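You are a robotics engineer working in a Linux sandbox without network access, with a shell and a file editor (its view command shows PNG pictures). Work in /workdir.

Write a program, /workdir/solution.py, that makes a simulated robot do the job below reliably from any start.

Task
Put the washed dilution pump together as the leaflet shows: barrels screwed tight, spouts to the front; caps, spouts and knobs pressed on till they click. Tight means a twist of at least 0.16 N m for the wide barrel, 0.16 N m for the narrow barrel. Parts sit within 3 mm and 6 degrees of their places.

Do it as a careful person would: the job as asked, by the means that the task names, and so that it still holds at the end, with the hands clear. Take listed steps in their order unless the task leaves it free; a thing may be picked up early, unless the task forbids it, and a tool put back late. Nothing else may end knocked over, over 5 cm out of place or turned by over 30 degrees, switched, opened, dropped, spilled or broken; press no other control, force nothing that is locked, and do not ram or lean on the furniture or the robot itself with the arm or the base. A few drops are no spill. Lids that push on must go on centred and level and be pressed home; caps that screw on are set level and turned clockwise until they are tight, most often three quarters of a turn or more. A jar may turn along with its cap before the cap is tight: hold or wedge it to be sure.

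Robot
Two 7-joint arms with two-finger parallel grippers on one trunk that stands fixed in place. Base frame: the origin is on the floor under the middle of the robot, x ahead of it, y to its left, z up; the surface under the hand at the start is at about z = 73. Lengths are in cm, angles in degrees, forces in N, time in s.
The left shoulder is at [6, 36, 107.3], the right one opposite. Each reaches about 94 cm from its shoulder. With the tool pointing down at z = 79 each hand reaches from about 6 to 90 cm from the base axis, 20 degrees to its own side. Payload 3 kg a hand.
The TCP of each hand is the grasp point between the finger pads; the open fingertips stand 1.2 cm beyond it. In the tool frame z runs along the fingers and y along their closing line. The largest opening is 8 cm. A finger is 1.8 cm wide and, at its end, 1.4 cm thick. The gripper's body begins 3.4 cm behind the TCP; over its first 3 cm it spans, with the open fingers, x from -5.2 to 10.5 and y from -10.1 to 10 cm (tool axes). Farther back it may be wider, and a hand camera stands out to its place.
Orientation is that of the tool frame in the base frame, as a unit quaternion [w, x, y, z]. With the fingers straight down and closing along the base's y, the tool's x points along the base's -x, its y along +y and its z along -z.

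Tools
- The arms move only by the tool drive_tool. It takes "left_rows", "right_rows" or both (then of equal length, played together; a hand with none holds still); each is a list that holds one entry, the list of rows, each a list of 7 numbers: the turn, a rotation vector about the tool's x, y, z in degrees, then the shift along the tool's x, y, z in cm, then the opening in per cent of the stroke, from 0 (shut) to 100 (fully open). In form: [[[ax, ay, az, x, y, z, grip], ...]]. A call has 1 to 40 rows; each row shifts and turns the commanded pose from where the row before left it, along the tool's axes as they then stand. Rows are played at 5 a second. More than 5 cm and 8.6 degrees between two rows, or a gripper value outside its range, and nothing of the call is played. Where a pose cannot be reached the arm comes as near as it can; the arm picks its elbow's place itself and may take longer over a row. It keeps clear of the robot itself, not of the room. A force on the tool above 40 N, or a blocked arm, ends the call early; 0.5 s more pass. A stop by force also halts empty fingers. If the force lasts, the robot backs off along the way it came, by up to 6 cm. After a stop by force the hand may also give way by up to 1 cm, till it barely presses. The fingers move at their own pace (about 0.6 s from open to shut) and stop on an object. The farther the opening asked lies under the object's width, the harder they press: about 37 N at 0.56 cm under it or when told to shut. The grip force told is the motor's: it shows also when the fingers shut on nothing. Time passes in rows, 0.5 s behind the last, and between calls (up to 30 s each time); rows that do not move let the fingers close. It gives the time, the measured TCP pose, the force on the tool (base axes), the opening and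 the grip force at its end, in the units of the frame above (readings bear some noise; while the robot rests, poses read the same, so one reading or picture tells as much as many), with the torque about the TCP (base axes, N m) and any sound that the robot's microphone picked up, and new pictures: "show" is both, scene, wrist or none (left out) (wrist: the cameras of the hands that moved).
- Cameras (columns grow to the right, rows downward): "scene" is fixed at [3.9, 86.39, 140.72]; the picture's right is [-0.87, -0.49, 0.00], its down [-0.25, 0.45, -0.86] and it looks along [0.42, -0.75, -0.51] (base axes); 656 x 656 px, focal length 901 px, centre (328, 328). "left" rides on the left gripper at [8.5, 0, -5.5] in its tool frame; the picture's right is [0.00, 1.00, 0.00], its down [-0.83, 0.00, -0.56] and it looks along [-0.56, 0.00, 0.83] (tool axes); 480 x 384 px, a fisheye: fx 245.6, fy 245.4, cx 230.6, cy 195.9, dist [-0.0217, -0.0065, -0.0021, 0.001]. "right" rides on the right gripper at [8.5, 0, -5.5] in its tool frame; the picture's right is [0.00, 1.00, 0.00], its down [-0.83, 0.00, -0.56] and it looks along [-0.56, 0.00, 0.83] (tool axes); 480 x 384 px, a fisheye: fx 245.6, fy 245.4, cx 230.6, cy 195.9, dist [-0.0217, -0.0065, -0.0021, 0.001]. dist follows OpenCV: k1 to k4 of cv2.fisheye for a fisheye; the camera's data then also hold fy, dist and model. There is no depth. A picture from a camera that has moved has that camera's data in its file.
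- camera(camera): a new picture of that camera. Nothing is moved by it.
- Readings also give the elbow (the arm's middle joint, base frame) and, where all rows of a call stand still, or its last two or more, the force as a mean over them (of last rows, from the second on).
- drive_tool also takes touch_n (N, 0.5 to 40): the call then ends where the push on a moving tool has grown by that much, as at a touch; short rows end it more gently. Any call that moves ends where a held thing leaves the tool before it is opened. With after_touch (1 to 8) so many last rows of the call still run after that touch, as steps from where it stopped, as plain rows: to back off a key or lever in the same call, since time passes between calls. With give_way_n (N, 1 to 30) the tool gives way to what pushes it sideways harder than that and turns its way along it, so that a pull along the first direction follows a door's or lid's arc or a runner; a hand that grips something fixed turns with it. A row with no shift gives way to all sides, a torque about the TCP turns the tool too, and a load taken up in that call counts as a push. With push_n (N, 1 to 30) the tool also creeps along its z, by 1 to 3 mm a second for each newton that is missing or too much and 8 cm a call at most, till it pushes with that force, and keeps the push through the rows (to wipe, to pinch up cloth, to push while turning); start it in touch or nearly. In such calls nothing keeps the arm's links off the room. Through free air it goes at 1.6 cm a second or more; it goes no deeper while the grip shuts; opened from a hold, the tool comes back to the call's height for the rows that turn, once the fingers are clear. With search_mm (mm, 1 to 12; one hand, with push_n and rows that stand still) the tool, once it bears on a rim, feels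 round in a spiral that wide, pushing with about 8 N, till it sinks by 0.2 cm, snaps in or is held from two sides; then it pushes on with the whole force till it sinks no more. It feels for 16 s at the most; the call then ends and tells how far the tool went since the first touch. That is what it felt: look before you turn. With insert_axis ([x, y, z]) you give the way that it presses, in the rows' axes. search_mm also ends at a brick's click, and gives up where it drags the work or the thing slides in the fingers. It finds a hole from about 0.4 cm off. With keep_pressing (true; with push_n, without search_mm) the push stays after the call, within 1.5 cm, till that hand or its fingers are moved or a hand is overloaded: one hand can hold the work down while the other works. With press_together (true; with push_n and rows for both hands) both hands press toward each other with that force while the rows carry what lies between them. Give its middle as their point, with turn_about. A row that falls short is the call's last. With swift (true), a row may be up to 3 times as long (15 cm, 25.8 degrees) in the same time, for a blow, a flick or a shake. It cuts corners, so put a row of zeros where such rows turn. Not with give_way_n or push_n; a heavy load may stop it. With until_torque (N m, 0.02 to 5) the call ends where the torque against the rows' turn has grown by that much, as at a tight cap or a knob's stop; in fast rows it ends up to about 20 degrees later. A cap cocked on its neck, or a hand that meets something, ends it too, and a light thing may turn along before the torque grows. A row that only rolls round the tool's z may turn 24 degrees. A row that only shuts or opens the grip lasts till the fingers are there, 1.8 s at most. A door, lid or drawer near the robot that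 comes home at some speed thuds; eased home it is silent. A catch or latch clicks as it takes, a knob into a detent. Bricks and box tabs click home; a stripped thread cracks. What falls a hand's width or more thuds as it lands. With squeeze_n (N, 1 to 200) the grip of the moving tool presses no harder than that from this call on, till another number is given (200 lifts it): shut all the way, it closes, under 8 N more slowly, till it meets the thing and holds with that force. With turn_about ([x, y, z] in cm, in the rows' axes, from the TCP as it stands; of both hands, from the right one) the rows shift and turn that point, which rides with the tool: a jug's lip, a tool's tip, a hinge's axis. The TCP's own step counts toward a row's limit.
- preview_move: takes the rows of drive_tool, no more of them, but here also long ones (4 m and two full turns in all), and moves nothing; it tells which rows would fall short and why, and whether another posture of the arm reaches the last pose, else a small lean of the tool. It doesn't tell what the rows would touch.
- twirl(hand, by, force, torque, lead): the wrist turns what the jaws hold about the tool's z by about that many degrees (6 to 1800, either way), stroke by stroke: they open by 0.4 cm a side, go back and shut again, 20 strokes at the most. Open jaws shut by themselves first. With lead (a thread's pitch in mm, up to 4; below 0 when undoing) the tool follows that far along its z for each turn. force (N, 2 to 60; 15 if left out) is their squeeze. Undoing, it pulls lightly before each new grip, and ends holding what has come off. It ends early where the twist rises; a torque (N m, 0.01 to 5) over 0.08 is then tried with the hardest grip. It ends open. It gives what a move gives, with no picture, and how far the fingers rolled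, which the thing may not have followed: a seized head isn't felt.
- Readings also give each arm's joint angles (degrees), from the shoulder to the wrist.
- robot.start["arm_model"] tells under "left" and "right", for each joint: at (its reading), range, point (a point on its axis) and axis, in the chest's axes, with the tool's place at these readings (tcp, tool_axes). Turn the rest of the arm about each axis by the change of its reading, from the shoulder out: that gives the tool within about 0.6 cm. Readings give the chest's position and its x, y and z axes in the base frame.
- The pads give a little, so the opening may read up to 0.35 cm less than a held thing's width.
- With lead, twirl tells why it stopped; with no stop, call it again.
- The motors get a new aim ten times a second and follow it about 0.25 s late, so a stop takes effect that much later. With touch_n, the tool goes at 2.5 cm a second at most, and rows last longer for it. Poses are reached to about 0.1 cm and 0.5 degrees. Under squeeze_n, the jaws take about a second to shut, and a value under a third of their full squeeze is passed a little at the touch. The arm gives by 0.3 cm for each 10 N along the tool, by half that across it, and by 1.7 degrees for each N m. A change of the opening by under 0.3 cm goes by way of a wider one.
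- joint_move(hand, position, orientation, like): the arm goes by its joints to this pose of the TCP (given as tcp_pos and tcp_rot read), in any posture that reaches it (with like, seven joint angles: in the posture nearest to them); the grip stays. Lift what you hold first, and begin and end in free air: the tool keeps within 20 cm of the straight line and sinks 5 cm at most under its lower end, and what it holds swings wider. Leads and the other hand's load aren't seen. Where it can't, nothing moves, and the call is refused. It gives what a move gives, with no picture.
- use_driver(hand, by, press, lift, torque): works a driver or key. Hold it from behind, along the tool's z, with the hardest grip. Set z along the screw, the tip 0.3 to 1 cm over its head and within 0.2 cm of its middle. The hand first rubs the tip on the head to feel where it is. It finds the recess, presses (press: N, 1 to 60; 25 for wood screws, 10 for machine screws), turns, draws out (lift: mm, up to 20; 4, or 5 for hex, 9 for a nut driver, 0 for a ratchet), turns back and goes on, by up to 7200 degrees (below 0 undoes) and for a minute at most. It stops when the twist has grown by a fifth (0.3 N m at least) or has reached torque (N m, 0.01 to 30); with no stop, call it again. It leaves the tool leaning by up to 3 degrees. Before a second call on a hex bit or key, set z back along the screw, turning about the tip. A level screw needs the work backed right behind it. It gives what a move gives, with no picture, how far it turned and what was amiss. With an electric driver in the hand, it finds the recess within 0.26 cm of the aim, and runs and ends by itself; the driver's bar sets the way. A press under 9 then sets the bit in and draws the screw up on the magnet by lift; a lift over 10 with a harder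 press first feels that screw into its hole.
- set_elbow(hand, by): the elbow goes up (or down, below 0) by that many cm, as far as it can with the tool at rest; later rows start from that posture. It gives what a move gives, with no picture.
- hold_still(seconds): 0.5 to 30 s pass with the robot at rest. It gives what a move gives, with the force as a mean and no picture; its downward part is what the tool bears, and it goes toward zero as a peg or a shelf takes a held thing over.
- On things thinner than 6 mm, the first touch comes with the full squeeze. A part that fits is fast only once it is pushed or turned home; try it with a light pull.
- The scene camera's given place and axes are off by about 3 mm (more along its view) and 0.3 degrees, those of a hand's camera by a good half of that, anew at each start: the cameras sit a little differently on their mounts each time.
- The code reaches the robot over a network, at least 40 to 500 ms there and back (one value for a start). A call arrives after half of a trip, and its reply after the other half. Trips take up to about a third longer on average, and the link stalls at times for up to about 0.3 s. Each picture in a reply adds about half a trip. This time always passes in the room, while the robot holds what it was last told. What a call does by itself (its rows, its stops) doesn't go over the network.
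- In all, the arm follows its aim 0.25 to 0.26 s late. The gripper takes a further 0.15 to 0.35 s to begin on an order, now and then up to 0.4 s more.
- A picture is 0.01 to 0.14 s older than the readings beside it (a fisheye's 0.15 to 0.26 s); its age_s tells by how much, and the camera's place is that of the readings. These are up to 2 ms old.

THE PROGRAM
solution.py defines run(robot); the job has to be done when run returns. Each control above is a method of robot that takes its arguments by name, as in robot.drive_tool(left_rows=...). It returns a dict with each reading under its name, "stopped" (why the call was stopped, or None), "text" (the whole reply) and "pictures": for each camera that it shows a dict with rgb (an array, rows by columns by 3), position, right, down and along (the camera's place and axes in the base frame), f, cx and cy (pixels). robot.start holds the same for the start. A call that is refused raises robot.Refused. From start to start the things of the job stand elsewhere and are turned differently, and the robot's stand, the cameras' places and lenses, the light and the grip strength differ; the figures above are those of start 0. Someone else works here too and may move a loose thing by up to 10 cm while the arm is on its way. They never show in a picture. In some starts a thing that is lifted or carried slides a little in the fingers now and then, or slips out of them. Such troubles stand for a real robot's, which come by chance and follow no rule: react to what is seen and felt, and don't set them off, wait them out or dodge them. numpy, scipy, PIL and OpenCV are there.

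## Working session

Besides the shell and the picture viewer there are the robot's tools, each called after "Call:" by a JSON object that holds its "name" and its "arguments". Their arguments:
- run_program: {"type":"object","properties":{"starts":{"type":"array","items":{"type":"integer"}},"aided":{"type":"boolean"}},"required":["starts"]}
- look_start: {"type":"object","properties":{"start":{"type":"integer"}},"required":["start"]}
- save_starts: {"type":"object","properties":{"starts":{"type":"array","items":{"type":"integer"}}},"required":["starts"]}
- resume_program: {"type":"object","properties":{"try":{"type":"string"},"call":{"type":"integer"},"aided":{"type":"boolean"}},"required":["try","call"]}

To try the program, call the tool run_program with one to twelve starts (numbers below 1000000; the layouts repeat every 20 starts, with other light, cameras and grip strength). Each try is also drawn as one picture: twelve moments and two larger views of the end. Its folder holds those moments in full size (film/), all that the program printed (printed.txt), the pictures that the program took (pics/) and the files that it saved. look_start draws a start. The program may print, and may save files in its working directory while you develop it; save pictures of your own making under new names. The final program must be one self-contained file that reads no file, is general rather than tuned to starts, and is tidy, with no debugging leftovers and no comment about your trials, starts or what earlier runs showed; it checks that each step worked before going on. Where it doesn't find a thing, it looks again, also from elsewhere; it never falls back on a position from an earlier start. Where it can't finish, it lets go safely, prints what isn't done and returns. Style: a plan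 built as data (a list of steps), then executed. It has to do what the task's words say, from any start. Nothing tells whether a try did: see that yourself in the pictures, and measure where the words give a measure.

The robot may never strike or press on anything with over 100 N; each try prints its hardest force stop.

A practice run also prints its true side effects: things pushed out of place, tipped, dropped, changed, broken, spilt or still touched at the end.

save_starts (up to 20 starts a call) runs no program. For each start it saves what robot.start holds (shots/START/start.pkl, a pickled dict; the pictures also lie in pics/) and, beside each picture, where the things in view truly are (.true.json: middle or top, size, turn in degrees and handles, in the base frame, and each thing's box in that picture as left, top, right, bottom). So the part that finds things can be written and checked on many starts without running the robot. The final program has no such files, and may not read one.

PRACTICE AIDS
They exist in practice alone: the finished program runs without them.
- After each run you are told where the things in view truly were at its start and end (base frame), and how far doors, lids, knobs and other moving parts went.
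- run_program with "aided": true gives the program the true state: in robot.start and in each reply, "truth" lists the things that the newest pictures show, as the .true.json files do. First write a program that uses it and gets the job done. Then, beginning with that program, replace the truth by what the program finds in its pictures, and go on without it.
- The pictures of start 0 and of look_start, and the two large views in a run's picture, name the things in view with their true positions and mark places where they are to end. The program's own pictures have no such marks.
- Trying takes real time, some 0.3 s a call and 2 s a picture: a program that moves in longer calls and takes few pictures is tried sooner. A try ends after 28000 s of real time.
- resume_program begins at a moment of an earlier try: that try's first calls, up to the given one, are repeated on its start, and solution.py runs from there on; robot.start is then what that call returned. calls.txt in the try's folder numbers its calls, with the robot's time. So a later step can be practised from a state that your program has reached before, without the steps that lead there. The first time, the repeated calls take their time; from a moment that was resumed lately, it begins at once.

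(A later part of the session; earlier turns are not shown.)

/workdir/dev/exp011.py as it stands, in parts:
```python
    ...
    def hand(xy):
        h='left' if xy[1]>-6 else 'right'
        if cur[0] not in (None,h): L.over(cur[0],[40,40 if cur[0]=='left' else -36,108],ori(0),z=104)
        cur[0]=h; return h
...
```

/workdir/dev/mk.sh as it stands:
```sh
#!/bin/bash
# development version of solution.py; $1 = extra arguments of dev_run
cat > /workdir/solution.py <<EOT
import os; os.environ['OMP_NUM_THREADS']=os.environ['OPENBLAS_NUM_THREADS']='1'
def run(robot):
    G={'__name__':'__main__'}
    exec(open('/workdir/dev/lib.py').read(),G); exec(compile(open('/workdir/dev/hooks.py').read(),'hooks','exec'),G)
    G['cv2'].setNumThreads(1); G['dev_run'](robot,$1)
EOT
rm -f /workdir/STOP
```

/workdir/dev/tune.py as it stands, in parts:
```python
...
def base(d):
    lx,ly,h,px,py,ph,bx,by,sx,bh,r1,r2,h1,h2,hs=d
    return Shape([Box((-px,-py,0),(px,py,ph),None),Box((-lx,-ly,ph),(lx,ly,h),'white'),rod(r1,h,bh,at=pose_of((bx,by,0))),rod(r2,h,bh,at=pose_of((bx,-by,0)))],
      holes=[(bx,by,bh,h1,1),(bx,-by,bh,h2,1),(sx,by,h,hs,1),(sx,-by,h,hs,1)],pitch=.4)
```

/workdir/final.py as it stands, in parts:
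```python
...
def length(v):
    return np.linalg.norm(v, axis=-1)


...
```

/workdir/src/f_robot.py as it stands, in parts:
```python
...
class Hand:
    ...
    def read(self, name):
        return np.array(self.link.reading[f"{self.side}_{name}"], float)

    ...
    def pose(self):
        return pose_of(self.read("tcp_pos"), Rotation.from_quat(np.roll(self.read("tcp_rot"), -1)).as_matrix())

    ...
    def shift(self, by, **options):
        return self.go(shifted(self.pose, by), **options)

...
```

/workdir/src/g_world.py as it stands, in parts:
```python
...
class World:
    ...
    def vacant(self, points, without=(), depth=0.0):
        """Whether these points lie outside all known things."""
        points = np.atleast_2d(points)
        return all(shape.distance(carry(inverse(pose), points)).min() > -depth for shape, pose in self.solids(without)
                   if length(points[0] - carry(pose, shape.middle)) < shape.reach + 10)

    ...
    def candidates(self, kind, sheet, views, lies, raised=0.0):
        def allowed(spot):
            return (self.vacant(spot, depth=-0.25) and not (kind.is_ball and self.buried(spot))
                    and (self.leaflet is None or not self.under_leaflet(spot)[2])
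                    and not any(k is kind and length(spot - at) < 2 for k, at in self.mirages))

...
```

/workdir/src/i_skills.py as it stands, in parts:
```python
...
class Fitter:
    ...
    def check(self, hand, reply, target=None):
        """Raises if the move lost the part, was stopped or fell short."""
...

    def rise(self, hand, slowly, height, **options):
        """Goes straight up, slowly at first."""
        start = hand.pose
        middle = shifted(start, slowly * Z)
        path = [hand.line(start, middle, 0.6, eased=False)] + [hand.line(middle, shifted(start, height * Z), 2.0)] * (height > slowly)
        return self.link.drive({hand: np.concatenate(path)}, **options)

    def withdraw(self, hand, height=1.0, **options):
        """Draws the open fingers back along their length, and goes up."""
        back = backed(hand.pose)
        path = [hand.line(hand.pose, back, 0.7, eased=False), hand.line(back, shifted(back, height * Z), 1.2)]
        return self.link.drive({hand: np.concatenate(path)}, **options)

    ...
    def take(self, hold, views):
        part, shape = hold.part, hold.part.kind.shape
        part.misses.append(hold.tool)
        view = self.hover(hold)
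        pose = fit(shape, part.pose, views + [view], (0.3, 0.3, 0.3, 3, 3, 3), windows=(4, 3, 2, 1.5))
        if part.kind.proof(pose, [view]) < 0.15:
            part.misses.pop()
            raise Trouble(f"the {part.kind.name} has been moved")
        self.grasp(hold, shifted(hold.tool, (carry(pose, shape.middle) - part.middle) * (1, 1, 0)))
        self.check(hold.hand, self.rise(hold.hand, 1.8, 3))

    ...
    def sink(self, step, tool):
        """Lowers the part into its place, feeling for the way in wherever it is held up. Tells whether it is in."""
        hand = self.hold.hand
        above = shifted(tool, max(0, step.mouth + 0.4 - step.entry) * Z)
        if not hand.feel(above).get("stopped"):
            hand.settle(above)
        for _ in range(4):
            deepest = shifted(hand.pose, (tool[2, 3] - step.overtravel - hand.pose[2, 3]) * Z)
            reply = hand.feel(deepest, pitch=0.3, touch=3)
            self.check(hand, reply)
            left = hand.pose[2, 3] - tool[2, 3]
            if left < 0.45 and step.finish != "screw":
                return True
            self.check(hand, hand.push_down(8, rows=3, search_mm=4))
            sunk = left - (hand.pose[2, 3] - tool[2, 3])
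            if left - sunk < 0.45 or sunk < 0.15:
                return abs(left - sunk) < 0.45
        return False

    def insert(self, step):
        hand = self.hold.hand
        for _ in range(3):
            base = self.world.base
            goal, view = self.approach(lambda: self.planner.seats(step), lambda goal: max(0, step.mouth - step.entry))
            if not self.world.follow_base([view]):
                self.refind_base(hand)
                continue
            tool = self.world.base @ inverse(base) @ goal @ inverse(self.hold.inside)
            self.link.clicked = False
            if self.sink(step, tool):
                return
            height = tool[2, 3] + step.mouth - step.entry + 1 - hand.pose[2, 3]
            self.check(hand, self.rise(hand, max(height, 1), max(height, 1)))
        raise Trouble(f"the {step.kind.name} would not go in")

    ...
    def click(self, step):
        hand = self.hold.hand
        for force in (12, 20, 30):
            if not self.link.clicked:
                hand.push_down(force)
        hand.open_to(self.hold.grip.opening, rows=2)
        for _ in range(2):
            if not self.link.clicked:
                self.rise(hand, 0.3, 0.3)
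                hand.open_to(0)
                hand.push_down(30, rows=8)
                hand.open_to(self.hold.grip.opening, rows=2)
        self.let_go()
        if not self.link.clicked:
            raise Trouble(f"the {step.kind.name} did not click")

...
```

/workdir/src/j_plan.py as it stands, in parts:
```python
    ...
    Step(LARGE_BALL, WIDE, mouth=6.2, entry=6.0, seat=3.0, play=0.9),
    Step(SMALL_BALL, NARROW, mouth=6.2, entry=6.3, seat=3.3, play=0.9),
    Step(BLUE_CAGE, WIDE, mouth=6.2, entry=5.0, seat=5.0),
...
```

Call:
{"name": "run_program", "arguments": {"starts": [0,2,5,9], "aided": true}}

```text
start 0: the program ran to its end; ended at 694 s after 181 calls; force stops 0; side effects: dp orange plunger is still touched; picture: runs/016_start0/film.png
truly, at the start (base frame, cm): large valve ball middle [28.8, 16.4, 73.9], turned -174.0 degrees; blue valve cage middle [41.3, 9.0, 74.3], turned 38.0 degrees; wide plunger middle [34.2, 4.6, 77.7], turned -109.0 degrees; small valve ball middle [65.4, -14.4, 74.4], turned 41.0 degrees; orange valve cage middle [77.5, 8.5, 74.3], turned -55.0 degrees; narrow plunger middle [67.7, -18.0, 78.5], turned 176.0 degrees; handle bar middle [71.7, -24.3, 75.2], turned 176.0 degrees; wide barrel middle [59.5, 14.8, 78.0], turned -106.0 degrees; blue barrel cap middle [70.0, 16.5, 73.6], turned -97.0 degrees; spout middle [60.0, 26.3, 77.2], turned 180.0 degrees; red knob middle [55.2, 41.9, 73.9], turned 101.0 degrees; narrow barrel middle [76.2, -18.6, 78.0], turned 176.0 degrees; orange barrel cap middle [69.8, 1.2, 74.4], turned 45.0 degrees; spout middle [77.8, -10.1, 77.2], turned 176.0 degrees; red knob middle [69.0, -5.1, 74.7], turned 109.0 degrees; white spray button middle [51.2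, -35.5, 83.9], slid to -0.0 (shut 0.0, open 0.5)
truly, at the end (base frame, cm): blue valve cage middle [54.6, -2.5, 79.3], turned -38.0 degrees; wide plunger middle [54.6, -2.5, 85.4], turned 78.0 degrees; orange valve cage middle [54.6, -11.5, 79.3], turned 152.0 degrees; narrow plunger middle [54.6, -11.5, 85.4], turned -140.0 degrees; handle bar middle [71.8, -24.3, 75.2], turned 176.0 degrees; wide barrel middle [54.6, -2.5, 82.3], turned -45.0 degrees; blue barrel cap middle [70.0, 16.5, 73.6], turned -97.0 degrees; spout middle [60.0, 26.3, 77.2], turned 180.0 degrees; red knob middle [55.2, 41.9, 73.9], turned 101.0 degrees; narrow barrel middle [54.6, -11.5, 82.3], turned -2.0 degrees; orange barrel cap middle [69.8, 1.2, 74.4], turned 45.0 degrees; spout middle [77.8, -10.1, 77.2], turned 176.0 degrees; red knob middle [69.0, -5.1, 74.7], turned 109.0 degrees; pump base middle [53.0, -7.0, 76.1], turned -90.0 degrees; second pump board middle [72.6, -12.5, 74.1], turned 176.0 degrees; white spray button middle [51.2, -35.5, 83.9], slid to -0.0 (shut 0.0, open 0.5)
truly, parts that move: white spray button slides from 0 (shut) to 5 (open) mm: -0 at the start, -0 to -0 on the way, -0 at the end; blue spray button slides from 0 (shut) to 5 (open) mm: -0 at the start, -0 to -0 on the way, -0 at the end; flip lid of the solution bottle turns from 0 (shut) to 150 (open) degrees: -0 at the start, -0 to -0 on the way, -0 at the end; green spray button slides from 0 (shut) to 5 (open) mm: -0 at the start, -0 to -0 on the way, -0 at the end

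start 2: the program ran to its end; ended at 545 s after 157 calls; force stops 0; side effects: dp blue plunger is still touched; picture: runs/016_start2/film.png
truly, at the start (base frame, cm): large valve ball middle [62.6, 17.2, 74.7], turned 125.0 degrees; blue valve cage middle [75.7, 13.8, 74.3], turned -31.0 degrees; wide plunger middle [48.7, 21.8, 78.0], turned -20.0 degrees; small valve ball middle [67.5, 9.5, 73.6], turned -168.0 degrees; orange valve cage middle [73.4, 22.7, 74.3], turned 80.0 degrees; narrow plunger middle [73.0, -13.8, 78.5], turned 180.0 degrees; handle bar middle [77.5, -19.8, 75.2], turned 180.0 degrees; wide barrel middle [64.0, 22.7, 78.0], turned 180.0 degrees; blue barrel cap middle [45.4, 40.7, 73.6], turned -37.0 degrees; spout middle [65.0, 31.3, 77.2], turned 180.0 degrees; red knob middle [46.6, 28.6, 73.9], turned 36.0 degrees; narrow barrel middle [81.5, -13.8, 78.0], turned 180.0 degrees; orange barrel cap middle [59.6, -23.6, 73.6], turned 134.0 degrees; spout middle [82.5, -5.2, 77.2], turned 180.0 degrees; red knob middle [74.5, -9.0, 74.7], turned -9.0 degrees; purple spray button middle [68.9, -32.3, 83.7], slid to -0.0 (shut 0.0, open 0.5)
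truly, at the end (base frame, cm): blue valve cage middle [59.6, 2.4, 79.3], turned 50.0 degrees; wide plunger middle [59.7, 2.4, 85.4], turned -176.0 degrees; orange valve cage middle [59.5, -6.5, 79.4], turned -87.0 degrees; narrow plunger middle [73.0, -13.8, 78.5], turned 180.0 degrees; handle bar middle [77.5, -19.8, 75.2], turned 180.0 degrees; wide barrel middle [59.6, 2.5, 82.3], turned -170.0 degrees; blue barrel cap middle [45.4, 40.7, 73.6], turned -37.0 degrees; spout middle [65.0, 31.3, 77.2], turned 180.0 degrees; red knob middle [46.6, 28.6, 73.9], turned 36.0 degrees; narrow barrel middle [59.6, -6.5, 82.3], turned 122.0 degrees; orange barrel cap middle [59.6, -23.6, 73.6], turned 134.0 degrees; spout middle [82.5, -5.2, 77.2], turned 180.0 degrees; red knob middle [74.5, -9.0, 74.7], turned -9.0 degrees; pump base middle [58.1, -2.0, 76.1], turned -90.0 degrees; second pump board middle [77.5, -8.0, 74.1], turned 180.0 degrees; first pump board middle [60.0, 28.5, 74.1], turned 180.0 degrees
truly, parts that move: purple spray button slides from 0 (shut) to 5 (open) mm: -0 at the start, -0 to -0 on the way, -0 at the end; blue spray button slides from 0 (shut) to 5 (open) mm: -0 at the start, -0 to -0 on the way, -0 at the end; white spray button slides from 0 (shut) to 5 (open) mm: -0 at the start, -0 to -0 on the way, -0 at the end; pink spray button slides from 0 (shut) to 5 (open) mm: -0 at the start, -0 to -0 on the way, -0 at the end; green spray button slides from 0 (shut) to 5 (open) mm: -0 at the start, -0 to -0 on the way, -0 at the end; flip lid of the solution bottle turns from 0 (shut) to 150 (open) degrees: -0 at the start, -0 to -0 on the way, -0 at the end

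start 5: the program ran to its end; ended at 734 s after 200 calls; force stops 0; side effects: dp orange plunger is still touched; picture: runs/016_start5/film.png
truly, at the start (base frame, cm): large valve ball middle [43.4, 11.6, 73.9], turned -93.0 degrees; blue valve cage middle [28.9, 31.1, 74.3], turned -89.0 degrees; wide plunger middle [70.7, 11.9, 77.7], turned -137.0 degrees; small valve ball middle [65.7, -13.6, 74.4], turned -114.0 degrees; orange valve cage middle [71.2, 1.3, 75.1], turned 57.0 degrees; narrow plunger middle [66.5, -18.8, 78.5], turned 177.0 degrees; handle bar middle [70.8, -25.0, 75.2], turned 177.0 degrees; wide barrel middle [59.6, 13.0, 78.0], turned 146.0 degrees; blue barrel cap middle [48.6, 28.4, 74.4], turned 171.0 degrees; spout middle [60.0, 26.3, 77.2], turned 180.0 degrees; red knob middle [51.8, 11.8, 74.7], turned -60.0 degrees; narrow barrel middle [75.0, -19.2, 78.0], turned 177.0 degrees; orange barrel cap middle [79.3, 6.3, 73.6], turned 123.0 degrees; spout middle [76.4, -10.7, 77.2], turned 177.0 degrees; red knob middle [72.4, -3.6, 74.7], turned 118.0 degrees; white spray button middle [51.2, -35.5, 83.9], slid to -0.0 (shut 0.0, open 0.5)
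truly, at the end (base frame, cm): blue valve cage middle [54.7, -2.6, 79.3], turned 139.0 degrees; wide plunger middle [54.6, -2.5, 85.4], turned -41.0 degrees; orange valve cage middle [54.6, -11.6, 79.3], turned -8.0 degrees; narrow plunger middle [54.7, -11.5, 85.4], turned -150.0 degrees; handle bar middle [70.8, -25.0, 75.2], turned 177.0 degrees; wide barrel middle [54.6, -2.5, 82.3], turned -19.0 degrees; blue barrel cap middle [48.6, 28.4, 74.4], turned 171.0 degrees; spout middle [60.0, 26.3, 77.2], turned 180.0 degrees; red knob middle [51.8, 11.8, 74.7], turned -60.0 degrees; narrow barrel middle [54.6, -11.5, 82.3], turned 131.0 degrees; orange barrel cap middle [79.3, 6.3, 73.6], turned 123.0 degrees; spout middle [76.4, -10.6, 77.2], turned 177.0 degrees; red knob middle [72.4, -3.6, 74.7], turned 118.0 degrees; pump base middle [53.1, -7.0, 76.1], turned -90.0 degrees; second pump board middle [71.3, -13.3, 74.1], turned 177.0 degrees; white spray button middle [51.2, -35.5, 83.9], slid to -0.0 (shut 0.0, open 0.5)
truly, parts that move: white spray button slides from 0 (shut) to 5 (open) mm: -0 at the start, -0 to -0 on the way, -0 at the end; blue spray button slides from 0 (shut) to 5 (open) mm: -0 at the start, -0 to -0 on the way, -0 at the end; flip lid of the solution bottle turns from 0 (shut) to 150 (open) degrees: -0 at the start, -0 to -0 on the way, -0 at the end; green spray button slides from 0 (shut) to 5 (open) mm: -0 at the start, -0 to -0 on the way, -0 at the end; purple spray button slides from 0 (shut) to 5 (open) mm: -0 at the start, -0 to -0 on the way, -0 at the end

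start 9: the program ran to its end; ended at 557 s after 157 calls; force stops 0; side effects: dp blue plunger is still touched; picture: runs/016_start9/film.png
truly, at the start (base frame, cm): large valve ball middle [52.1, 9.3, 74.7], turned 67.0 degrees; blue valve cage middle [54.6, 28.9, 75.1], turned 64.0 degrees; wide plunger middle [63.7, 35.4, 78.5], turned 1.0 degrees; small valve ball middle [63.7, -17.3, 74.4], turned 116.0 degrees; orange valve cage middle [66.2, 2.8, 75.1], turned -34.0 degrees; narrow plunger middle [67.5, -17.9, 78.5], turned 179.0 degrees; handle bar middle [71.9, -24.0, 75.2], turned 179.0 degrees; wide barrel middle [60.7, 13.8, 78.0], turned -73.0 degrees; blue barrel cap middle [79.0, 11.6, 73.6], turned 125.0 degrees; spout middle [60.0, 26.3, 77.2], turned 180.0 degrees; red knob middle [63.8, 30.5, 74.7], turned 177.0 degrees; narrow barrel middle [76.0, -18.0, 78.0], turned 179.0 degrees; orange barrel cap middle [71.9, -10.9, 74.4], turned 3.0 degrees; spout middle [77.2, -9.5, 77.2], turned 179.0 degrees; red knob middle [39.7, 0.3, 73.9], turned -47.0 degrees; white spray button middle [51.2, -35.5, 83.9], slid to -0.0 (shut 0.0, open 0.5)
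truly, at the end (base frame, cm): blue valve cage middle [54.5, -2.3, 79.3], turned 73.0 degrees; wide plunger middle [54.6, -2.3, 85.4], turned 65.0 degrees; orange valve cage middle [54.8, -11.2, 79.4], turned -74.0 degrees; narrow plunger middle [67.5, -17.9, 78.5], turned 179.0 degrees; handle bar middle [71.9, -24.0, 75.2], turned 179.0 degrees; wide barrel middle [54.5, -2.2, 82.3], turned 30.0 degrees; blue barrel cap middle [79.0, 11.6, 73.6], turned 125.0 degrees; spout middle [60.0, 26.3, 77.2], turned 180.0 degrees; red knob middle [63.8, 30.5, 74.7], turned 177.0 degrees; narrow barrel middle [54.8, -11.2, 82.3], turned -130.0 degrees; orange barrel cap middle [71.9, -10.9, 74.4], turned 3.0 degrees; spout middle [77.2, -9.4, 77.2], turned 179.0 degrees; red knob middle [39.7, 0.3, 73.9], turned -47.0 degrees; pump base middle [53.1, -6.8, 76.1], turned -89.0 degrees; second pump board middle [72.1, -12.2, 74.1], turned 179.0 degrees; first pump board middle [55.0, 23.5, 74.1], turned 180.0 degrees
truly, parts that move: white spray button slides from 0 (shut) to 5 (open) mm: -0 at the start, -0 to -0 on the way, -0 at the end; blue spray button slides from 0 (shut) to 5 (open) mm: -0 at the start, -0 to -0 on the way, -0 at the end; flip lid of the solution bottle turns from 0 (shut) to 150 (open) degrees: -0 at the start, -0 to -0 on the way, -0 at the end; green spray button slides from 0 (shut) to 5 (open) mm: -0 at the start, -0 to -0 on the way, -0 at the end
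```

```bash
cd /workdir; cut -c1-220 runs/016_start5/log.txt; tail -22 runs/016_start9/log.txt | cut -c1-220
```

```text
[7 t22]   calibrate [52.98 -7.04 72.99] 0.05 [ 0.12  0.1  -0.07 -0.06  0.02 -0.05] [ 0.    0.14  0.01 -0.01  0.09 -0.02]
[7 t22]   survey 41s base [52.98 -7.04 72.99] 0.0 8882 large ball 44,12; small ball 96,48; blue cage 29,31; orange cage 71,1; wide barrel 60,13; narrow barrel 75,-19; wide plunger 71,12; narrow plunger 67,-19; blue cap 4
[22 t89]   calibrate [52.99 -7.04 73.03] 0.00 [ 0.12  0.05 -0.05 -0.12 -0.01 -0.09] [-0.01  0.07 -0.02 -0.1   0.12  0.01]
[26 t97]   recognise large ball 4 0.9s [(13, 'left'), (14, 'left')] ('at [43.49 11.62 73.93] err [0.09 0.02 0.03] tilt 0/0', np.float64(1.03))
[26 t97]   take left cost 0.5 tilt 0 yaw -162 pitch 0 w 1.8 [43.49 11.62 74.38]
[35 t115]   in hand 0.07 [(16, 'left')] [-0.05  0.01 -0.05] [0. 0. 0.] 0.45 at [54.75 -2.6  83.96] err [ 0.05 -0.    0.06] tilt 0/0
[38 t120]   sink True [0.   0.07 0.01] tilt 0 
[42 t128]   seated True [(18, 'left')] 0.92 at [54.69 -2.54 76.93] err [ 0.09 -0.04  0.03] tilt 0/16
[42 t128] large ball: in place
[46 t135]   recognise small ball 4 0.9s [(19, 'left'), (20, 'left')] NO
[46 t135]   recognise small ball 13 0.7s [(19, 'left'), (20, 'left')] NO
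[48 t140]   recognise small ball 4 0.5s [(20, 'left'), (21, 'left')] NO
[48 t140]   recognise small ball 13 0.6s [(20, 'left'), (21, 'left')] NO
[48 t140]   the small ball is not where it was
[53 t153]   recognise small ball 4 0.6s [(22, 'right'), (23, 'right')] NO
[53 t153]   recognise small ball 13 0.9s [(22, 'right'), (23, 'right')] NO
[55 t161]   recognise small ball 4 0.5s [(23, 'right'), (24, 'right')] NO
[55 t161]   recognise small ball 13 1.1s [(23, 'right'), (24, 'right')] NO
[55 t161]   the small ball is not where it was
[62 t189]   calibrate [52.99 -7.02 72.99] 0.07 [ 0.14  0.14 -0.06 -0.02 -0.   -0.  ] [ 0.06  0.16 -0.04  0.04  0.04 -0.04]
[62 t189]   survey 38s base [52.99 -7.02 72.99] 0.1 9188 small ball 66,-14; blue cage 29,31; orange cage 71,1; wide barrel 60,13; narrow barrel 75,-19; wide plunger 71,12; narrow plunger 67,-19; blue cap 49,28; orange ca
[70 t237]   recognise small ball 4 0.6s [(31, 'right'), (32, 'right')] ('at [ 65.59 -13.66  74.39] err [-0.11 -0.06 -0.01] tilt 0/0', np.float64(0.55))
[70 t237]   take right cost 6.8 tilt 0 yaw -66 pitch 0 w 1.2 [ 65.59 -13.66  75.06]
[82 t263]   in hand 0.18 [(34, 'right')] [-0.14  0.01 -0.12] [ 0. -0.  0.] 0.51 at [ 54.58 -11.39  83.43] err [-0.12  0.11 -0.07] tilt 0/12
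[84 t267]   sink True [ 0.06  0.03 -0.06] tilt 0 
[88 t274]   seated True [(36, 'right')] 0.59 at [ 54.69 -11.52  76.89] err [ 0.09 -0.02 -0.31] tilt 0/103
[88 t274] small ball: in place
[92 t284]   recognise blue cage 4 1.3s [(37, 'right'), (38, 'right')] ('at [29.04 30.98 74.52] err [ 0.14 -0.12  0.22] tilt 0/0', np.float64(0.73))
[92 t284]   take right cost 0.0 tilt 0 yaw 76 pitch 0 w 1.2 [29.05 30.98 76.22]
[99 t301]   in hand 0.13 [(40, 'right')] [-0.08  0.04 -0.02] [ 0.1 -1.9 -0. ] 0.69 at [54.76 -2.47 83.35] err [-0.04  0.03  0.15] tilt 2/0
[102 t307]   sink True [-0.09  0.02  0.2 ] tilt 2 
[104 t312]   seated True [(41, 'right')] 0.77 at [54.68 -2.52 79.34] err [-0.02 -0.02 -0.06] tilt 0/0
[104 t312] blue cage: in place
[108 t319]   recognise orange cage 4 1.2s [(42, 'right'), (43, 'right')] ('at [71.32  1.33 75.31] err [0.12 0.03 0.21] tilt 2/0', np.float64(0.8))
[108 t319]   take right cost 0.2 tilt 2 yaw 38 pitch 0 w 1.2 [71.26  1.29 77.01]
[116 t337]   in hand 0.12 [(45, 'right')] [-0.01  0.06  0.04] [ 0.3  2.5 -0. ] 0.67 at [ 54.65 -11.43  83.27] err [0.05 0.07 0.07] tilt 3/2
[119 t343]   sink True [ 0.03 -0.01  0.14] tilt 2 
[121 t348]   seated True [(46, 'right')] 0.72 at [ 54.68 -11.52  79.34] err [ 0.08  0.08 -0.06] tilt 0/0
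[121 t348] orange cage: in place
[125 t356]   recognise wide barrel 4 1.9s [(47, 'right'), (48, 'right')] ('at [59.59 13.01 77.99] err [-0.01  0.01 -0.01] tilt 1/0', np.float64(0.61))
[125 t356]   take right cost 0.0 tilt 1 yaw 130 pitch 0 w 4.84 [59.54 13.02 81.24]
[134 t378]   in hand 0.17 [(50, 'right')] [-0.13  0.02  0.01] [ 0.5 -0.4  0. ] 0.44 at [54.78 -2.45 87.69] err [ 0.08  0.05 -0.11] tilt 1/1
[138 t391]   sink True [ 0.03  0.02 -0.06] tilt 1 
[142 t485]   seated True [(51, 'right')] 0.51 at [54.68 -2.52 82.24] err [ 0.08 -0.02 -0.06] tilt 0/0
[142 t485] wide barrel: in place
[146 t493]   recognise narrow barrel 4 1.9s [(52, 'right'), (53, 'right')] ('at [ 75.04 -19.2   78.2 ] err [ 0.04 -0.    0.2 ] tilt 0/0', np.float64(0.67))
[146 t493]   take right cost 0.0 tilt 0 yaw 35 pitch 0 w 2.9 [ 75.05 -19.18  81.45]
[154 t510]   in hand 0.10 [(55, 'right')] [-0.02  0.05 -0.02] [-0.2  0.7  0. ] 0.50 at [ 54.71 -11.48  87.75] err [0.01 0.02 0.15] tilt 1/1
[159 t525]   sink True [0.   0.01 0.19] tilt 1 
[163 t619]   seated True [(56, 'right')] 0.62 at [ 54.69 -11.52  82.24] err [ 0.09 -0.02 -0.06] tilt 0/0
[163 t619] narrow barrel: in place
[167 t628]   recognise wide plunger 4 2.1s [(57, 'right'), (58, 'right')] ('at [70.66 11.87 78.01] err [-0.04 -0.03  0.31] tilt 1/0', np.float64(0.7))
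[167 t628]   take right cost 1.5 tilt 16 yaw -24 pitch 15 w 0.9 [70.63 11.87 80.68]
[176 t650]   in hand 0.12 [(60, 'right')] [0.1  0.01 0.01] [ 0.3 -0.3 -0.1] 0.60 at [54.65 -2.48 94.18] err [-0.05 -0.18  0.28] tilt 1/0
[179 t675]   sink True [-0.06 -0.05 -0.35] tilt 15 
[181 t680]   seated True [(61, 'right')] 0.48 at [54.68 -2.52 85.36] err [ 0.08 -0.02 -0.04] tilt 0/0
[181 t680] wide plunger: in place
[185 t686]   recognise narrow plunger 4 3.4s [(62, 'right'), (63, 'right')] ('at [ 66.55 -18.84  78.58] err [ 0.05 -0.04  0.08] tilt 1/0', np.float64(0.59))
[185 t686]   take right cost 0.0 tilt 1 yaw 75 pitch 0 w 0.9 [ 66.55 -18.79  81.25]
[194 t706]   in hand 0.11 [(65, 'right')] [-0.01  0.03 -0.03] [-0.3 -0.8 -0. ] 0.44 at [ 54.67 -11.68  94.25] err [-0.03  0.02  0.05] tilt 1/1
[199 t733]   sink False [ 0.    0.05 -0.55] tilt 1 
[199 t733] Traceback (most recent call last):
  File "hooks", line 72, in dev_run
  File "/workdir/src/j_plan.py", line 55, in run
    while left and fitter.carry_out(left[0]):
                   ~~~~~~~~~~~~~~~~^^^^^^^^^
  File "hooks", line 65, in carry_out
  File "/workdir/src/i_skills.py", line 340, in carry_out
    if self.attempt(step, part):
       ~~~~~~~~~~~~^^^^^^^^^^^^
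  File "hooks", line 70, in attempt
  File "/workdir/src/i_skills.py", line 320, in attempt
    self.insert(step)
    ~~~~~~~~~~~^^^^^^
  File "/workdir/src/i_skills.py", line 235, in insert
    self.check(hand, self.rise(hand, max(height, 1), max(height, 1)))
                     ~~~~~~~~~^^^^^^^^^^^^^^^^^^^^^^^^^^^^^^^^^^^^^^
  File "/workdir/src/i_skills.py", line 59, in rise
    path = [hand.line(start, middle, 0.6, eased=False)] + [hand.line(middle, shifted(start, height * Z), 2.0)] * (height > slowly)
                                                          ~~~~~~~~~~~~~~~~~~~~~~~~~~~~~~~~~~~~~~~~~~~~~~~~~~~~~^~~~~~~~~~~~~~~~~~~
TypeError: can't multiply sequence by non-int of type 'numpy.bool'

[200 t733] cpu 127 MB 344
[156 t557] Traceback (most recent call last):
  File "hooks", line 72, in dev_run
  File "/workdir/src/j_plan.py", line 55, in run
    while left and fitter.carry_out(left[0]):
                   ~~~~~~~~~~~~~~~~^^^^^^^^^
  File "hooks", line 65, in carry_out
  File "/workdir/src/i_skills.py", line 340, in carry_out
    if self.attempt(step, part):
       ~~~~~~~~~~~~^^^^^^^^^^^^
  File "hooks", line 70, in attempt
  File "/workdir/src/i_skills.py", line 320, in attempt
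    self.insert(step)
    ~~~~~~~~~~~^^^^^^
  File "/workdir/src/i_skills.py", line 235, in insert
    self.check(hand, self.rise(hand, max(height, 1), max(height, 1)))
                     ~~~~~~~~~^^^^^^^^^^^^^^^^^^^^^^^^^^^^^^^^^^^^^^
  File "/workdir/src/i_skills.py", line 59, in rise
    path = [hand.line(start, middle, 0.6, eased=False)] + [hand.line(middle, shifted(start, height * Z), 2.0)] * (height > slowly)
                                                          ~~~~~~~~~~~~~~~~~~~~~~~~~~~~~~~~~~~~~~~~~~~~~~~~~~~~~^~~~~~~~~~~~~~~~~~~
TypeError: can't multiply sequence by non-int of type 'numpy.bool'

[157 t557] cpu 74 MB 315
```

```bash
cd /workdir && grep -n -A12 -E "^(13[4-9]|17[6-9]|19[4-9]) " runs/016_start5/spy.txt | cut -d: -f2- | grep -E "^[0-9]*-?(13[5-9]|14[0-2]|17[6-9]|18[01]|19[4-9]) " | cut -c1-420; for s in 0 2 9; do echo; grep -vE "calibrate|File|\^|^    |in place|recognise.*err|in hand 0.[01]" runs/016_start$s/log.txt | cut -c1-150; done
```

```text
135 t380.4 [532] drive_tool {'right_rows': 7, 'touch_n': 4.0} r [54.56, -2.65, 88.56] F[0.8, -0.3, -0.9] T[0.02, 0.01, -0.03] o4.74 g31.1 
136 t381.6 [533] drive_tool {'right_rows': 3, 'touch_n': 4.0} r [54.62, -2.5, 88.55] F[-0.7, 0.0, 0.0] T[0.01, 0.02, -0.02] o4.74 g30.5 
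137 t384.0 [536] drive_tool {'right_rows': 11, 'touch_n': 3} r [54.86, -2.51, 86.63] F[0.3, 0.5, -0.7] T[-0.01, -0.01, -0.02] o4.74 g30.9 stopped in row 9 (right hand): the force on the tool changed by as much as was asked; the commanded pose now lies on the row's line, as far along as the tool got
138 t391.4 [548] drive_tool {'right_rows': 3, 'push_n': 8, 'insert_axis': [-0.003993944084782813, -0.006003915945176768, 0.9999740003639951], 'search_mm': 4} r [54.67, -2.54, 86.31] F[1.6, 0.6, 0.3] T[-0.05, -0.01, 0.0] o4.74 g30.9 the right tool went since the first touch: [-0.23, -0.03, -0.3] | stopped in row 3 (right hand): it sank and bears again, or is held from two sides; the commanded pose is now the measured 
139 t392.6 [551] drive_tool {'right_rows': 3, 'push_n': 5, 'insert_axis': [0.0019879721683896427, -0.004005943916785166, 0.9999900001399981]} r [54.67, -2.54, 86.31] F[-0.7, -1.1, 5.2] T[-0.02, 0.01, -0.01] o4.72 g30.5 
176 t650.2 [852] drive_tool {'right_rows': 1, 'show': 'wrist'} r [54.65, -2.46, 96.92] F[-1.4, 0.4, -0.7] T[0.01, -0.01, -0.01] o0.91 g30.6 
177 t652.6 [855] drive_tool {'right_rows': 7, 'touch_n': 4.0} r [54.73, -2.52, 94.67] F[-0.5, 0.5, -0.9] T[-0.03, 0.04, -0.01] o0.91 g30.9 
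178 t654.0 [856] drive_tool {'right_rows': 23, 'touch_n': 3} r [54.7, -2.52, 94.05] F[-0.3, -0.3, -0.4] T[0.02, -0.02, -0.04] o0.91 g31.3 stopped in row 4 (right hand): the force on the tool changed by as much as was asked; the commanded pose now lies on the row's line, as far along as the tool got
179 t674.6 [893] drive_tool {'right_rows': 3, 'push_n': 8, 'insert_axis': [0.253801242062215, -0.00366382368872889, 0.9672494538244282], 'search_mm': 4} r [54.64, -2.52, 88.15] F[-0.4, -1.8, 6.8] T[-0.05, -0.04, 0.03] o0.92 g31.3 the right tool went since the first touch: [-0.02, 0.0, -0.22]
194 t706.2 [937] drive_tool {'right_rows': 1, 'show': 'wrist'} r [54.7, -11.71, 96.86] F[0.0, 0.5, 0.6] T[0.02, -0.01, 0.01] o0.9 g31.4 
195 t708.5 [941] drive_tool {'right_rows': 7, 'touch_n': 4.0} r [54.81, -11.48, 94.34] F[-0.6, 0.3, 0.4] T[0.0, 0.01, 0.01] o0.9 g31.0 
196 t709.8 [942] drive_tool {'right_rows': 3, 'touch_n': 4.0} r [54.69, -11.36, 94.46] F[-0.2, -0.3, 0.2] T[0.03, 0.0, -0.01] o0.9 g30.9 
197 t711.0 [944] drive_tool {'right_rows': 3, 'touch_n': 4.0} r [54.76, -11.5, 94.44] F[1.1, 0.4, -0.7] T[0.0, 0.02, 0.01] o0.9 g30.8 
198 t712.5 [947] drive_tool {'right_rows': 23, 'touch_n': 3} r [54.71, -11.55, 93.74] F[0.0, 0.2, -0.2] T[0.02, -0.02, 0.0] o0.9 g30.7 stopped in row 5 (right hand): the force on the tool changed by as much as was asked; the commanded pose now lies on the row's line, as far along as the tool got
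199 t733.3 [988] drive_tool {'right_rows': 3, 'push_n': 8, 'insert_axis': [-0.015977275341444996, 0.0021824474017173526, 0.9998699733445356], 'search_mm': 4} r [54.71, -11.47, 87.82] F[-2.8, 0.5, 9.0] T[0.01, 0.2, -0.05] o0.94 g30.8 the right tool went since the first touch: [0.03, 0.07, -0.25]

[7 t24]   survey 40s base [52.84 -7.02 73.  ] 0.0 8458 large ball 29,16; small ball 65,-14; blue cage 41,9; orange cage 77,9; wide barrel 59,15; narro
[27 t108]   take right cost 0.0 tilt 0 yaw 83 pitch 0 w 1.8 [28.7  16.31 74.37]
[37 t132]   sink True [-0.1  -0.04  0.07] tilt 0 
[41 t140]   seated True [(18, 'right')] 0.70 at [54.54 -2.54 76.92] err [-0.06 -0.04  0.02] tilt 0/7
[45 t148]   take right cost 9.8 tilt 15 yaw 160 pitch 15 w 1.2 [ 65.42 -14.54  75.28]
[58 t183]   sink True [0.06 0.02 0.02] tilt 15 
[62 t190]   seated True [(24, 'right')] 0.88 at [ 54.54 -11.54  76.92] err [-0.06 -0.04 -0.28] tilt 0/24
[66 t198]   take right cost 0.0 tilt 1 yaw 24 pitch 0 w 1.2 [41.18  8.92 76.16]
[79 t226]   sink True [-0.06 -0.02  0.11] tilt 1 
[81 t231]   seated True [(29, 'right')] 0.77 at [54.54 -2.54 79.37] err [-0.06  0.06 -0.03] tilt 0/0
[86 t243]   take left cost 0.0 tilt 0 yaw 27 pitch 0 w 1.2 [77.42  8.48 76.1 ]
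[96 t278]   sink True [-0.02 -0.14  0.06] tilt 2 
[98 t283]   seated True [(34, 'left')] 0.71 at [ 54.53 -11.54  79.37] err [-0.07  0.06 -0.03] tilt 0/0
[102 t292]   take left cost 0.0 tilt 0 yaw -44 pitch 0 w 4.84 [59.47 14.72 81.3 ]
[114 t336]   sink True [0.6  0.12 0.08] tilt 0 
[125 t434]   seated True [(40, 'left')] 0.63 at [54.54 -2.54 82.27] err [-0.06 -0.04 -0.03] tilt 0/0
[130 t447]   take right cost 0.0 tilt 0 yaw 171 pitch 0 w 2.9 [ 76.13 -18.63  81.34]
[139 t472]   in hand 0.28 [(44, 'right')] [ 0.2   0.   -0.14] [ 0.  -0.5 -0. ] 0.54 at [ 54.36 -11.52  87.91] err [-0.14 -0.02  0.21] tilt 1/0
[142 t482]   sink True [-0.14  0.07  0.16] tilt 0 
[146 t578]   seated True [(45, 'right')] 0.59 at [ 54.54 -11.54  82.27] err [-0.06 -0.04 -0.03] tilt 0/0
[150 t586]   take right cost 0.0 tilt 0 yaw 131 pitch 0 w 0.9 [34.12  4.54 80.46]
[158 t609]   in hand 0.28 [(49, 'right')] [ 0.19  0.03 -0.09] [-0.4 -0.9 -0. ] 0.58 at [54.42 -2.6  94.27] err [-0.18 -0.    0.17] tilt 1/0
[162 t635]   sink True [ 0.05  0.13 -0.25] tilt 1 
[164 t641]   seated True [(50, 'right')] 0.20 at [54.54 -2.54 85.39] err [-0.06 -0.04 -0.01] tilt 0/0
[168 t648]   take right cost 0.0 tilt 0 yaw 55 pitch 0 w 0.9 [ 67.67 -17.96  81.22]
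[180 t693]   sink False [ 0.02  0.04 -0.58] tilt 0 
[180 t693] Traceback (most recent call last):
TypeError: can't multiply sequence by non-int of type 'numpy.bool'

[181 t693] cpu 80 MB 324

[7 t22]   survey 39s base [57.88 -2.09 72.99] 0.1 5951 large ball 63,17; small ball 68,9; blue cage 76,14; orange cage 73,23; wide barrel 64,23; narro
[27 t101]   pairing 0.1s 12.0 True
[27 t101]   take left cost 9.3 tilt 45 yaw -101 pitch 45 w 1.8 [62.53 17.07 75.42]
[42 t128]   sink True [ 0.12 -0.03  0.01] tilt 45 
[46 t134]   seated True [(18, 'left')] 0.63 at [59.57  2.41 76.95] err [-0.03  0.01  0.05] tilt 0/26
[50 t141]   take left cost 2.1 tilt 0 yaw -82 pitch 0 w 1.2 [67.53  9.44 74.32]
[61 t161]   sink True [-0.1   0.   -0.09] tilt 0 
[65 t168]   seated True [(24, 'left')] 0.91 at [59.58 -6.59 76.95] err [-0.02 -0.09 -0.25] tilt 0/66
[69 t175]   take left cost 0.0 tilt 1 yaw -65 pitch 0 w 1.2 [75.66 13.79 76.16]
[82 t201]   sink True [-0.04 -0.04  0.  ] tilt 1 
[84 t206]   seated True [(29, 'left')] 0.79 at [59.57  2.41 79.4 ] err [-0.03  0.01 -0.  ] tilt 0/0
[88 t214]   take left cost 0.8 tilt 1 yaw -168 pitch 0 w 1.2 [73.39 22.62 76.11]
[98 t238]   sink True [ 0.07  0.06 -0.04] tilt 3 
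[100 t242]   seated True [(34, 'left')] 0.75 at [59.56 -6.59 79.4 ] err [ 0.06 -0.09 -0.  ] tilt 0/0
[104 t250]   take left cost 0.0 tilt 1 yaw 8 pitch 0 w 4.84 [64.   22.63 81.38]
[116 t278]   sink True [0.22 0.01 0.01] tilt 0 
[119 t358]   seated True [(39, 'left')] 0.62 at [59.57  2.41 82.3 ] err [-0.03 -0.09 -0.  ] tilt 0/0
[124 t369]   take right cost 0.0 tilt 0 yaw 42 pitch 0 w 2.9 [ 81.45 -13.84  81.46]
[134 t398]   sink True [-0.06  0.07  0.13] tilt 1 
[138 t488]   seated True [(44, 'right')] 0.66 at [59.58 -6.59 82.3 ] err [-0.02 -0.09 -0.  ] tilt 0/0
[142 t495]   take right cost 0.6 tilt 17 yaw 135 pitch 0 w 0.9 [47.8  21.47 80.62]
[151 t518]   in hand 0.38 [(48, 'right')] [ 0.15 -0.02 -0.1 ] [ 0.1 -2.7  0. ] 0.54 at [59.45  2.33 94.24] err [-0.15 -0.07  0.14] tilt 3/1
[156 t545]   sink False [-0.11 -0.06 -0.53] tilt 3 
[156 t545] Traceback (most recent call last):
TypeError: can't multiply sequence by non-int of type 'numpy.bool'

[157 t545] cpu 71 MB 314

[7 t21]   survey 41s base [52.85 -7.   72.99] -0.0 8459 large ball 52,9; small ball 64,-17; blue cage 55,29; orange cage 66,3; wide barrel 61,14; narr
[26 t94]   take left cost 0.3 tilt 0 yaw -75 pitch 0 w 1.8 [52.02  9.24 75.19]
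[39 t116]   sink True [ 0.03 -0.05  0.03] tilt 0 
[43 t124]   seated True [(18, 'left')] 0.91 at [54.53 -2.53 76.94] err [-0.07 -0.03  0.04] tilt 0/73
[47 t131]   pairing 0.1s 12.6 True
[47 t131]   take left cost 10.9 tilt 15 yaw -122 pitch 15 w 1.2 [ 63.72 -17.47  75.3 ]
[60 t158]   sink True [ 0.09 -0.02 -0.09] tilt 15 
[64 t165]   seated True [(24, 'left')] 0.79 at [ 54.54 -11.53  76.94] err [-0.06 -0.03 -0.26] tilt 0/7
[68 t172]   take left cost 3.3 tilt 1 yaw 0 pitch 0 w 1.2 [54.56 28.88 76.92]
[80 t196]   sink True [-0.11 -0.03  0.08] tilt 0 
[82 t201]   seated True [(29, 'left')] 0.81 at [54.53 -2.53 79.39] err [-0.07  0.07 -0.01] tilt 0/0
[86 t207]   take left cost 8.3 tilt 10 yaw -63 pitch 60 w 1.2 [66.17  6.18 74.69]
[98 t231]   sink True [-0.02 -0.02 -0.02] tilt 59 
[100 t236]   seated True [(34, 'left')] 0.75 at [ 54.53 -11.53  79.39] err [-0.07 -0.03 -0.01] tilt 0/0
[104 t243]   take left cost 0.0 tilt 0 yaw -72 pitch 0 w 4.84 [60.62 13.75 81.34]
[116 t288]   sink True [ 0.04  0.04 -0.01] tilt 0 
[119 t370]   base 0.42->0.57 True [ 0.05  0.27 -0.  ] [(39, 'left')]
[119 t370]   seated True [(39, 'left')] 0.64 at [54.5  -2.22 82.29] err [-0.   -0.02 -0.01] tilt 0/0
[124 t380]   take right cost 0.0 tilt 0 yaw -64 pitch 0 w 2.9 [ 75.92 -18.13  81.38]
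[135 t409]   sink True [-0.08 -0.03  0.12] tilt 1 
[139 t504]   seated True [(44, 'right')] 0.61 at [ 54.69 -11.22  82.29] err [-0.11 -0.02 -0.01] tilt 0/0
[144 t513]   take left cost 0.0 tilt 1 yaw -32 pitch 0 w 0.9 [63.61 35.36 81.26]
[153 t533]   in hand 0.24 [(48, 'left')] [ 0.15  0.03 -0.07] [-0.3 -1.  -0. ] 0.41 at [54.3  -2.2  94.29] err [-0.2  -0.    0.19] tilt 1/1
[156 t557]   sink False [-0.2  -0.12 -0.48] tilt 1 
[156 t557] Traceback (most recent call last):
TypeError: can't multiply sequence by non-int of type 'numpy.bool'

[157 t557] cpu 74 MB 315
```

```bash
cd /workdir && python3 - <<'P'
def sub(f,a,b):
    s=open(f).read(); assert s.count(a)>=1,(f,a); open(f,'w').write(s.replace(a,b,1))
f='src/i_skills.py'
s=open(f).read()
a=s.index("    def rise("); b=s.index("    def withdraw(")
s=s[:a]+'''    def rise(self, hand, height):
        self.check(hand, hand.shift(height * Z, pitch=0.7))

'''+s[b:]
s=s.replace("self.check(hold.hand, self.rise(hold.hand, 1.8, 3))","self.rise(hold.hand, 3)")
s=s.replace('''            height = tool[2, 3] + step.mouth - step.entry + 1 - hand.pose[2, 3]
            self.check(hand, self.rise(hand, max(height, 1), max(height, 1)))
''','''            self.rise(hand, max(0, tool[2, 3] + step.mouth - step.entry - hand.pose[2, 3]) + 1)
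''')
s=s.replace("self.rise(hand, 0.3, 0.3)","self.rise(hand, 0.3)")
s=s.replace("return abs(left - sunk) < 0.45","return -0.45 - step.play < left - sunk < 0.45")
open(f,'w').write(s)
sub('src/j_plan.py','seat=3.3','seat=3.6')
sub('src/g_world.py','''            return (self.vacant(spot, depth=-0.25) and''','''            return (length(spot - self.base[:3, 3]) < 62 and self.vacant(spot, depth=-0.25) and''')
P
grep -n "self.rise" src/*.py; dev/mk.sh
```

```text
src/i_skills.py:169:        self.rise(hold.hand, 3)
src/i_skills.py:230:            self.rise(hand, max(0, tool[2, 3] + step.mouth - step.entry - hand.pose[2, 3]) + 1)
src/i_skills.py:247:                self.rise(hand, 0.3)
```

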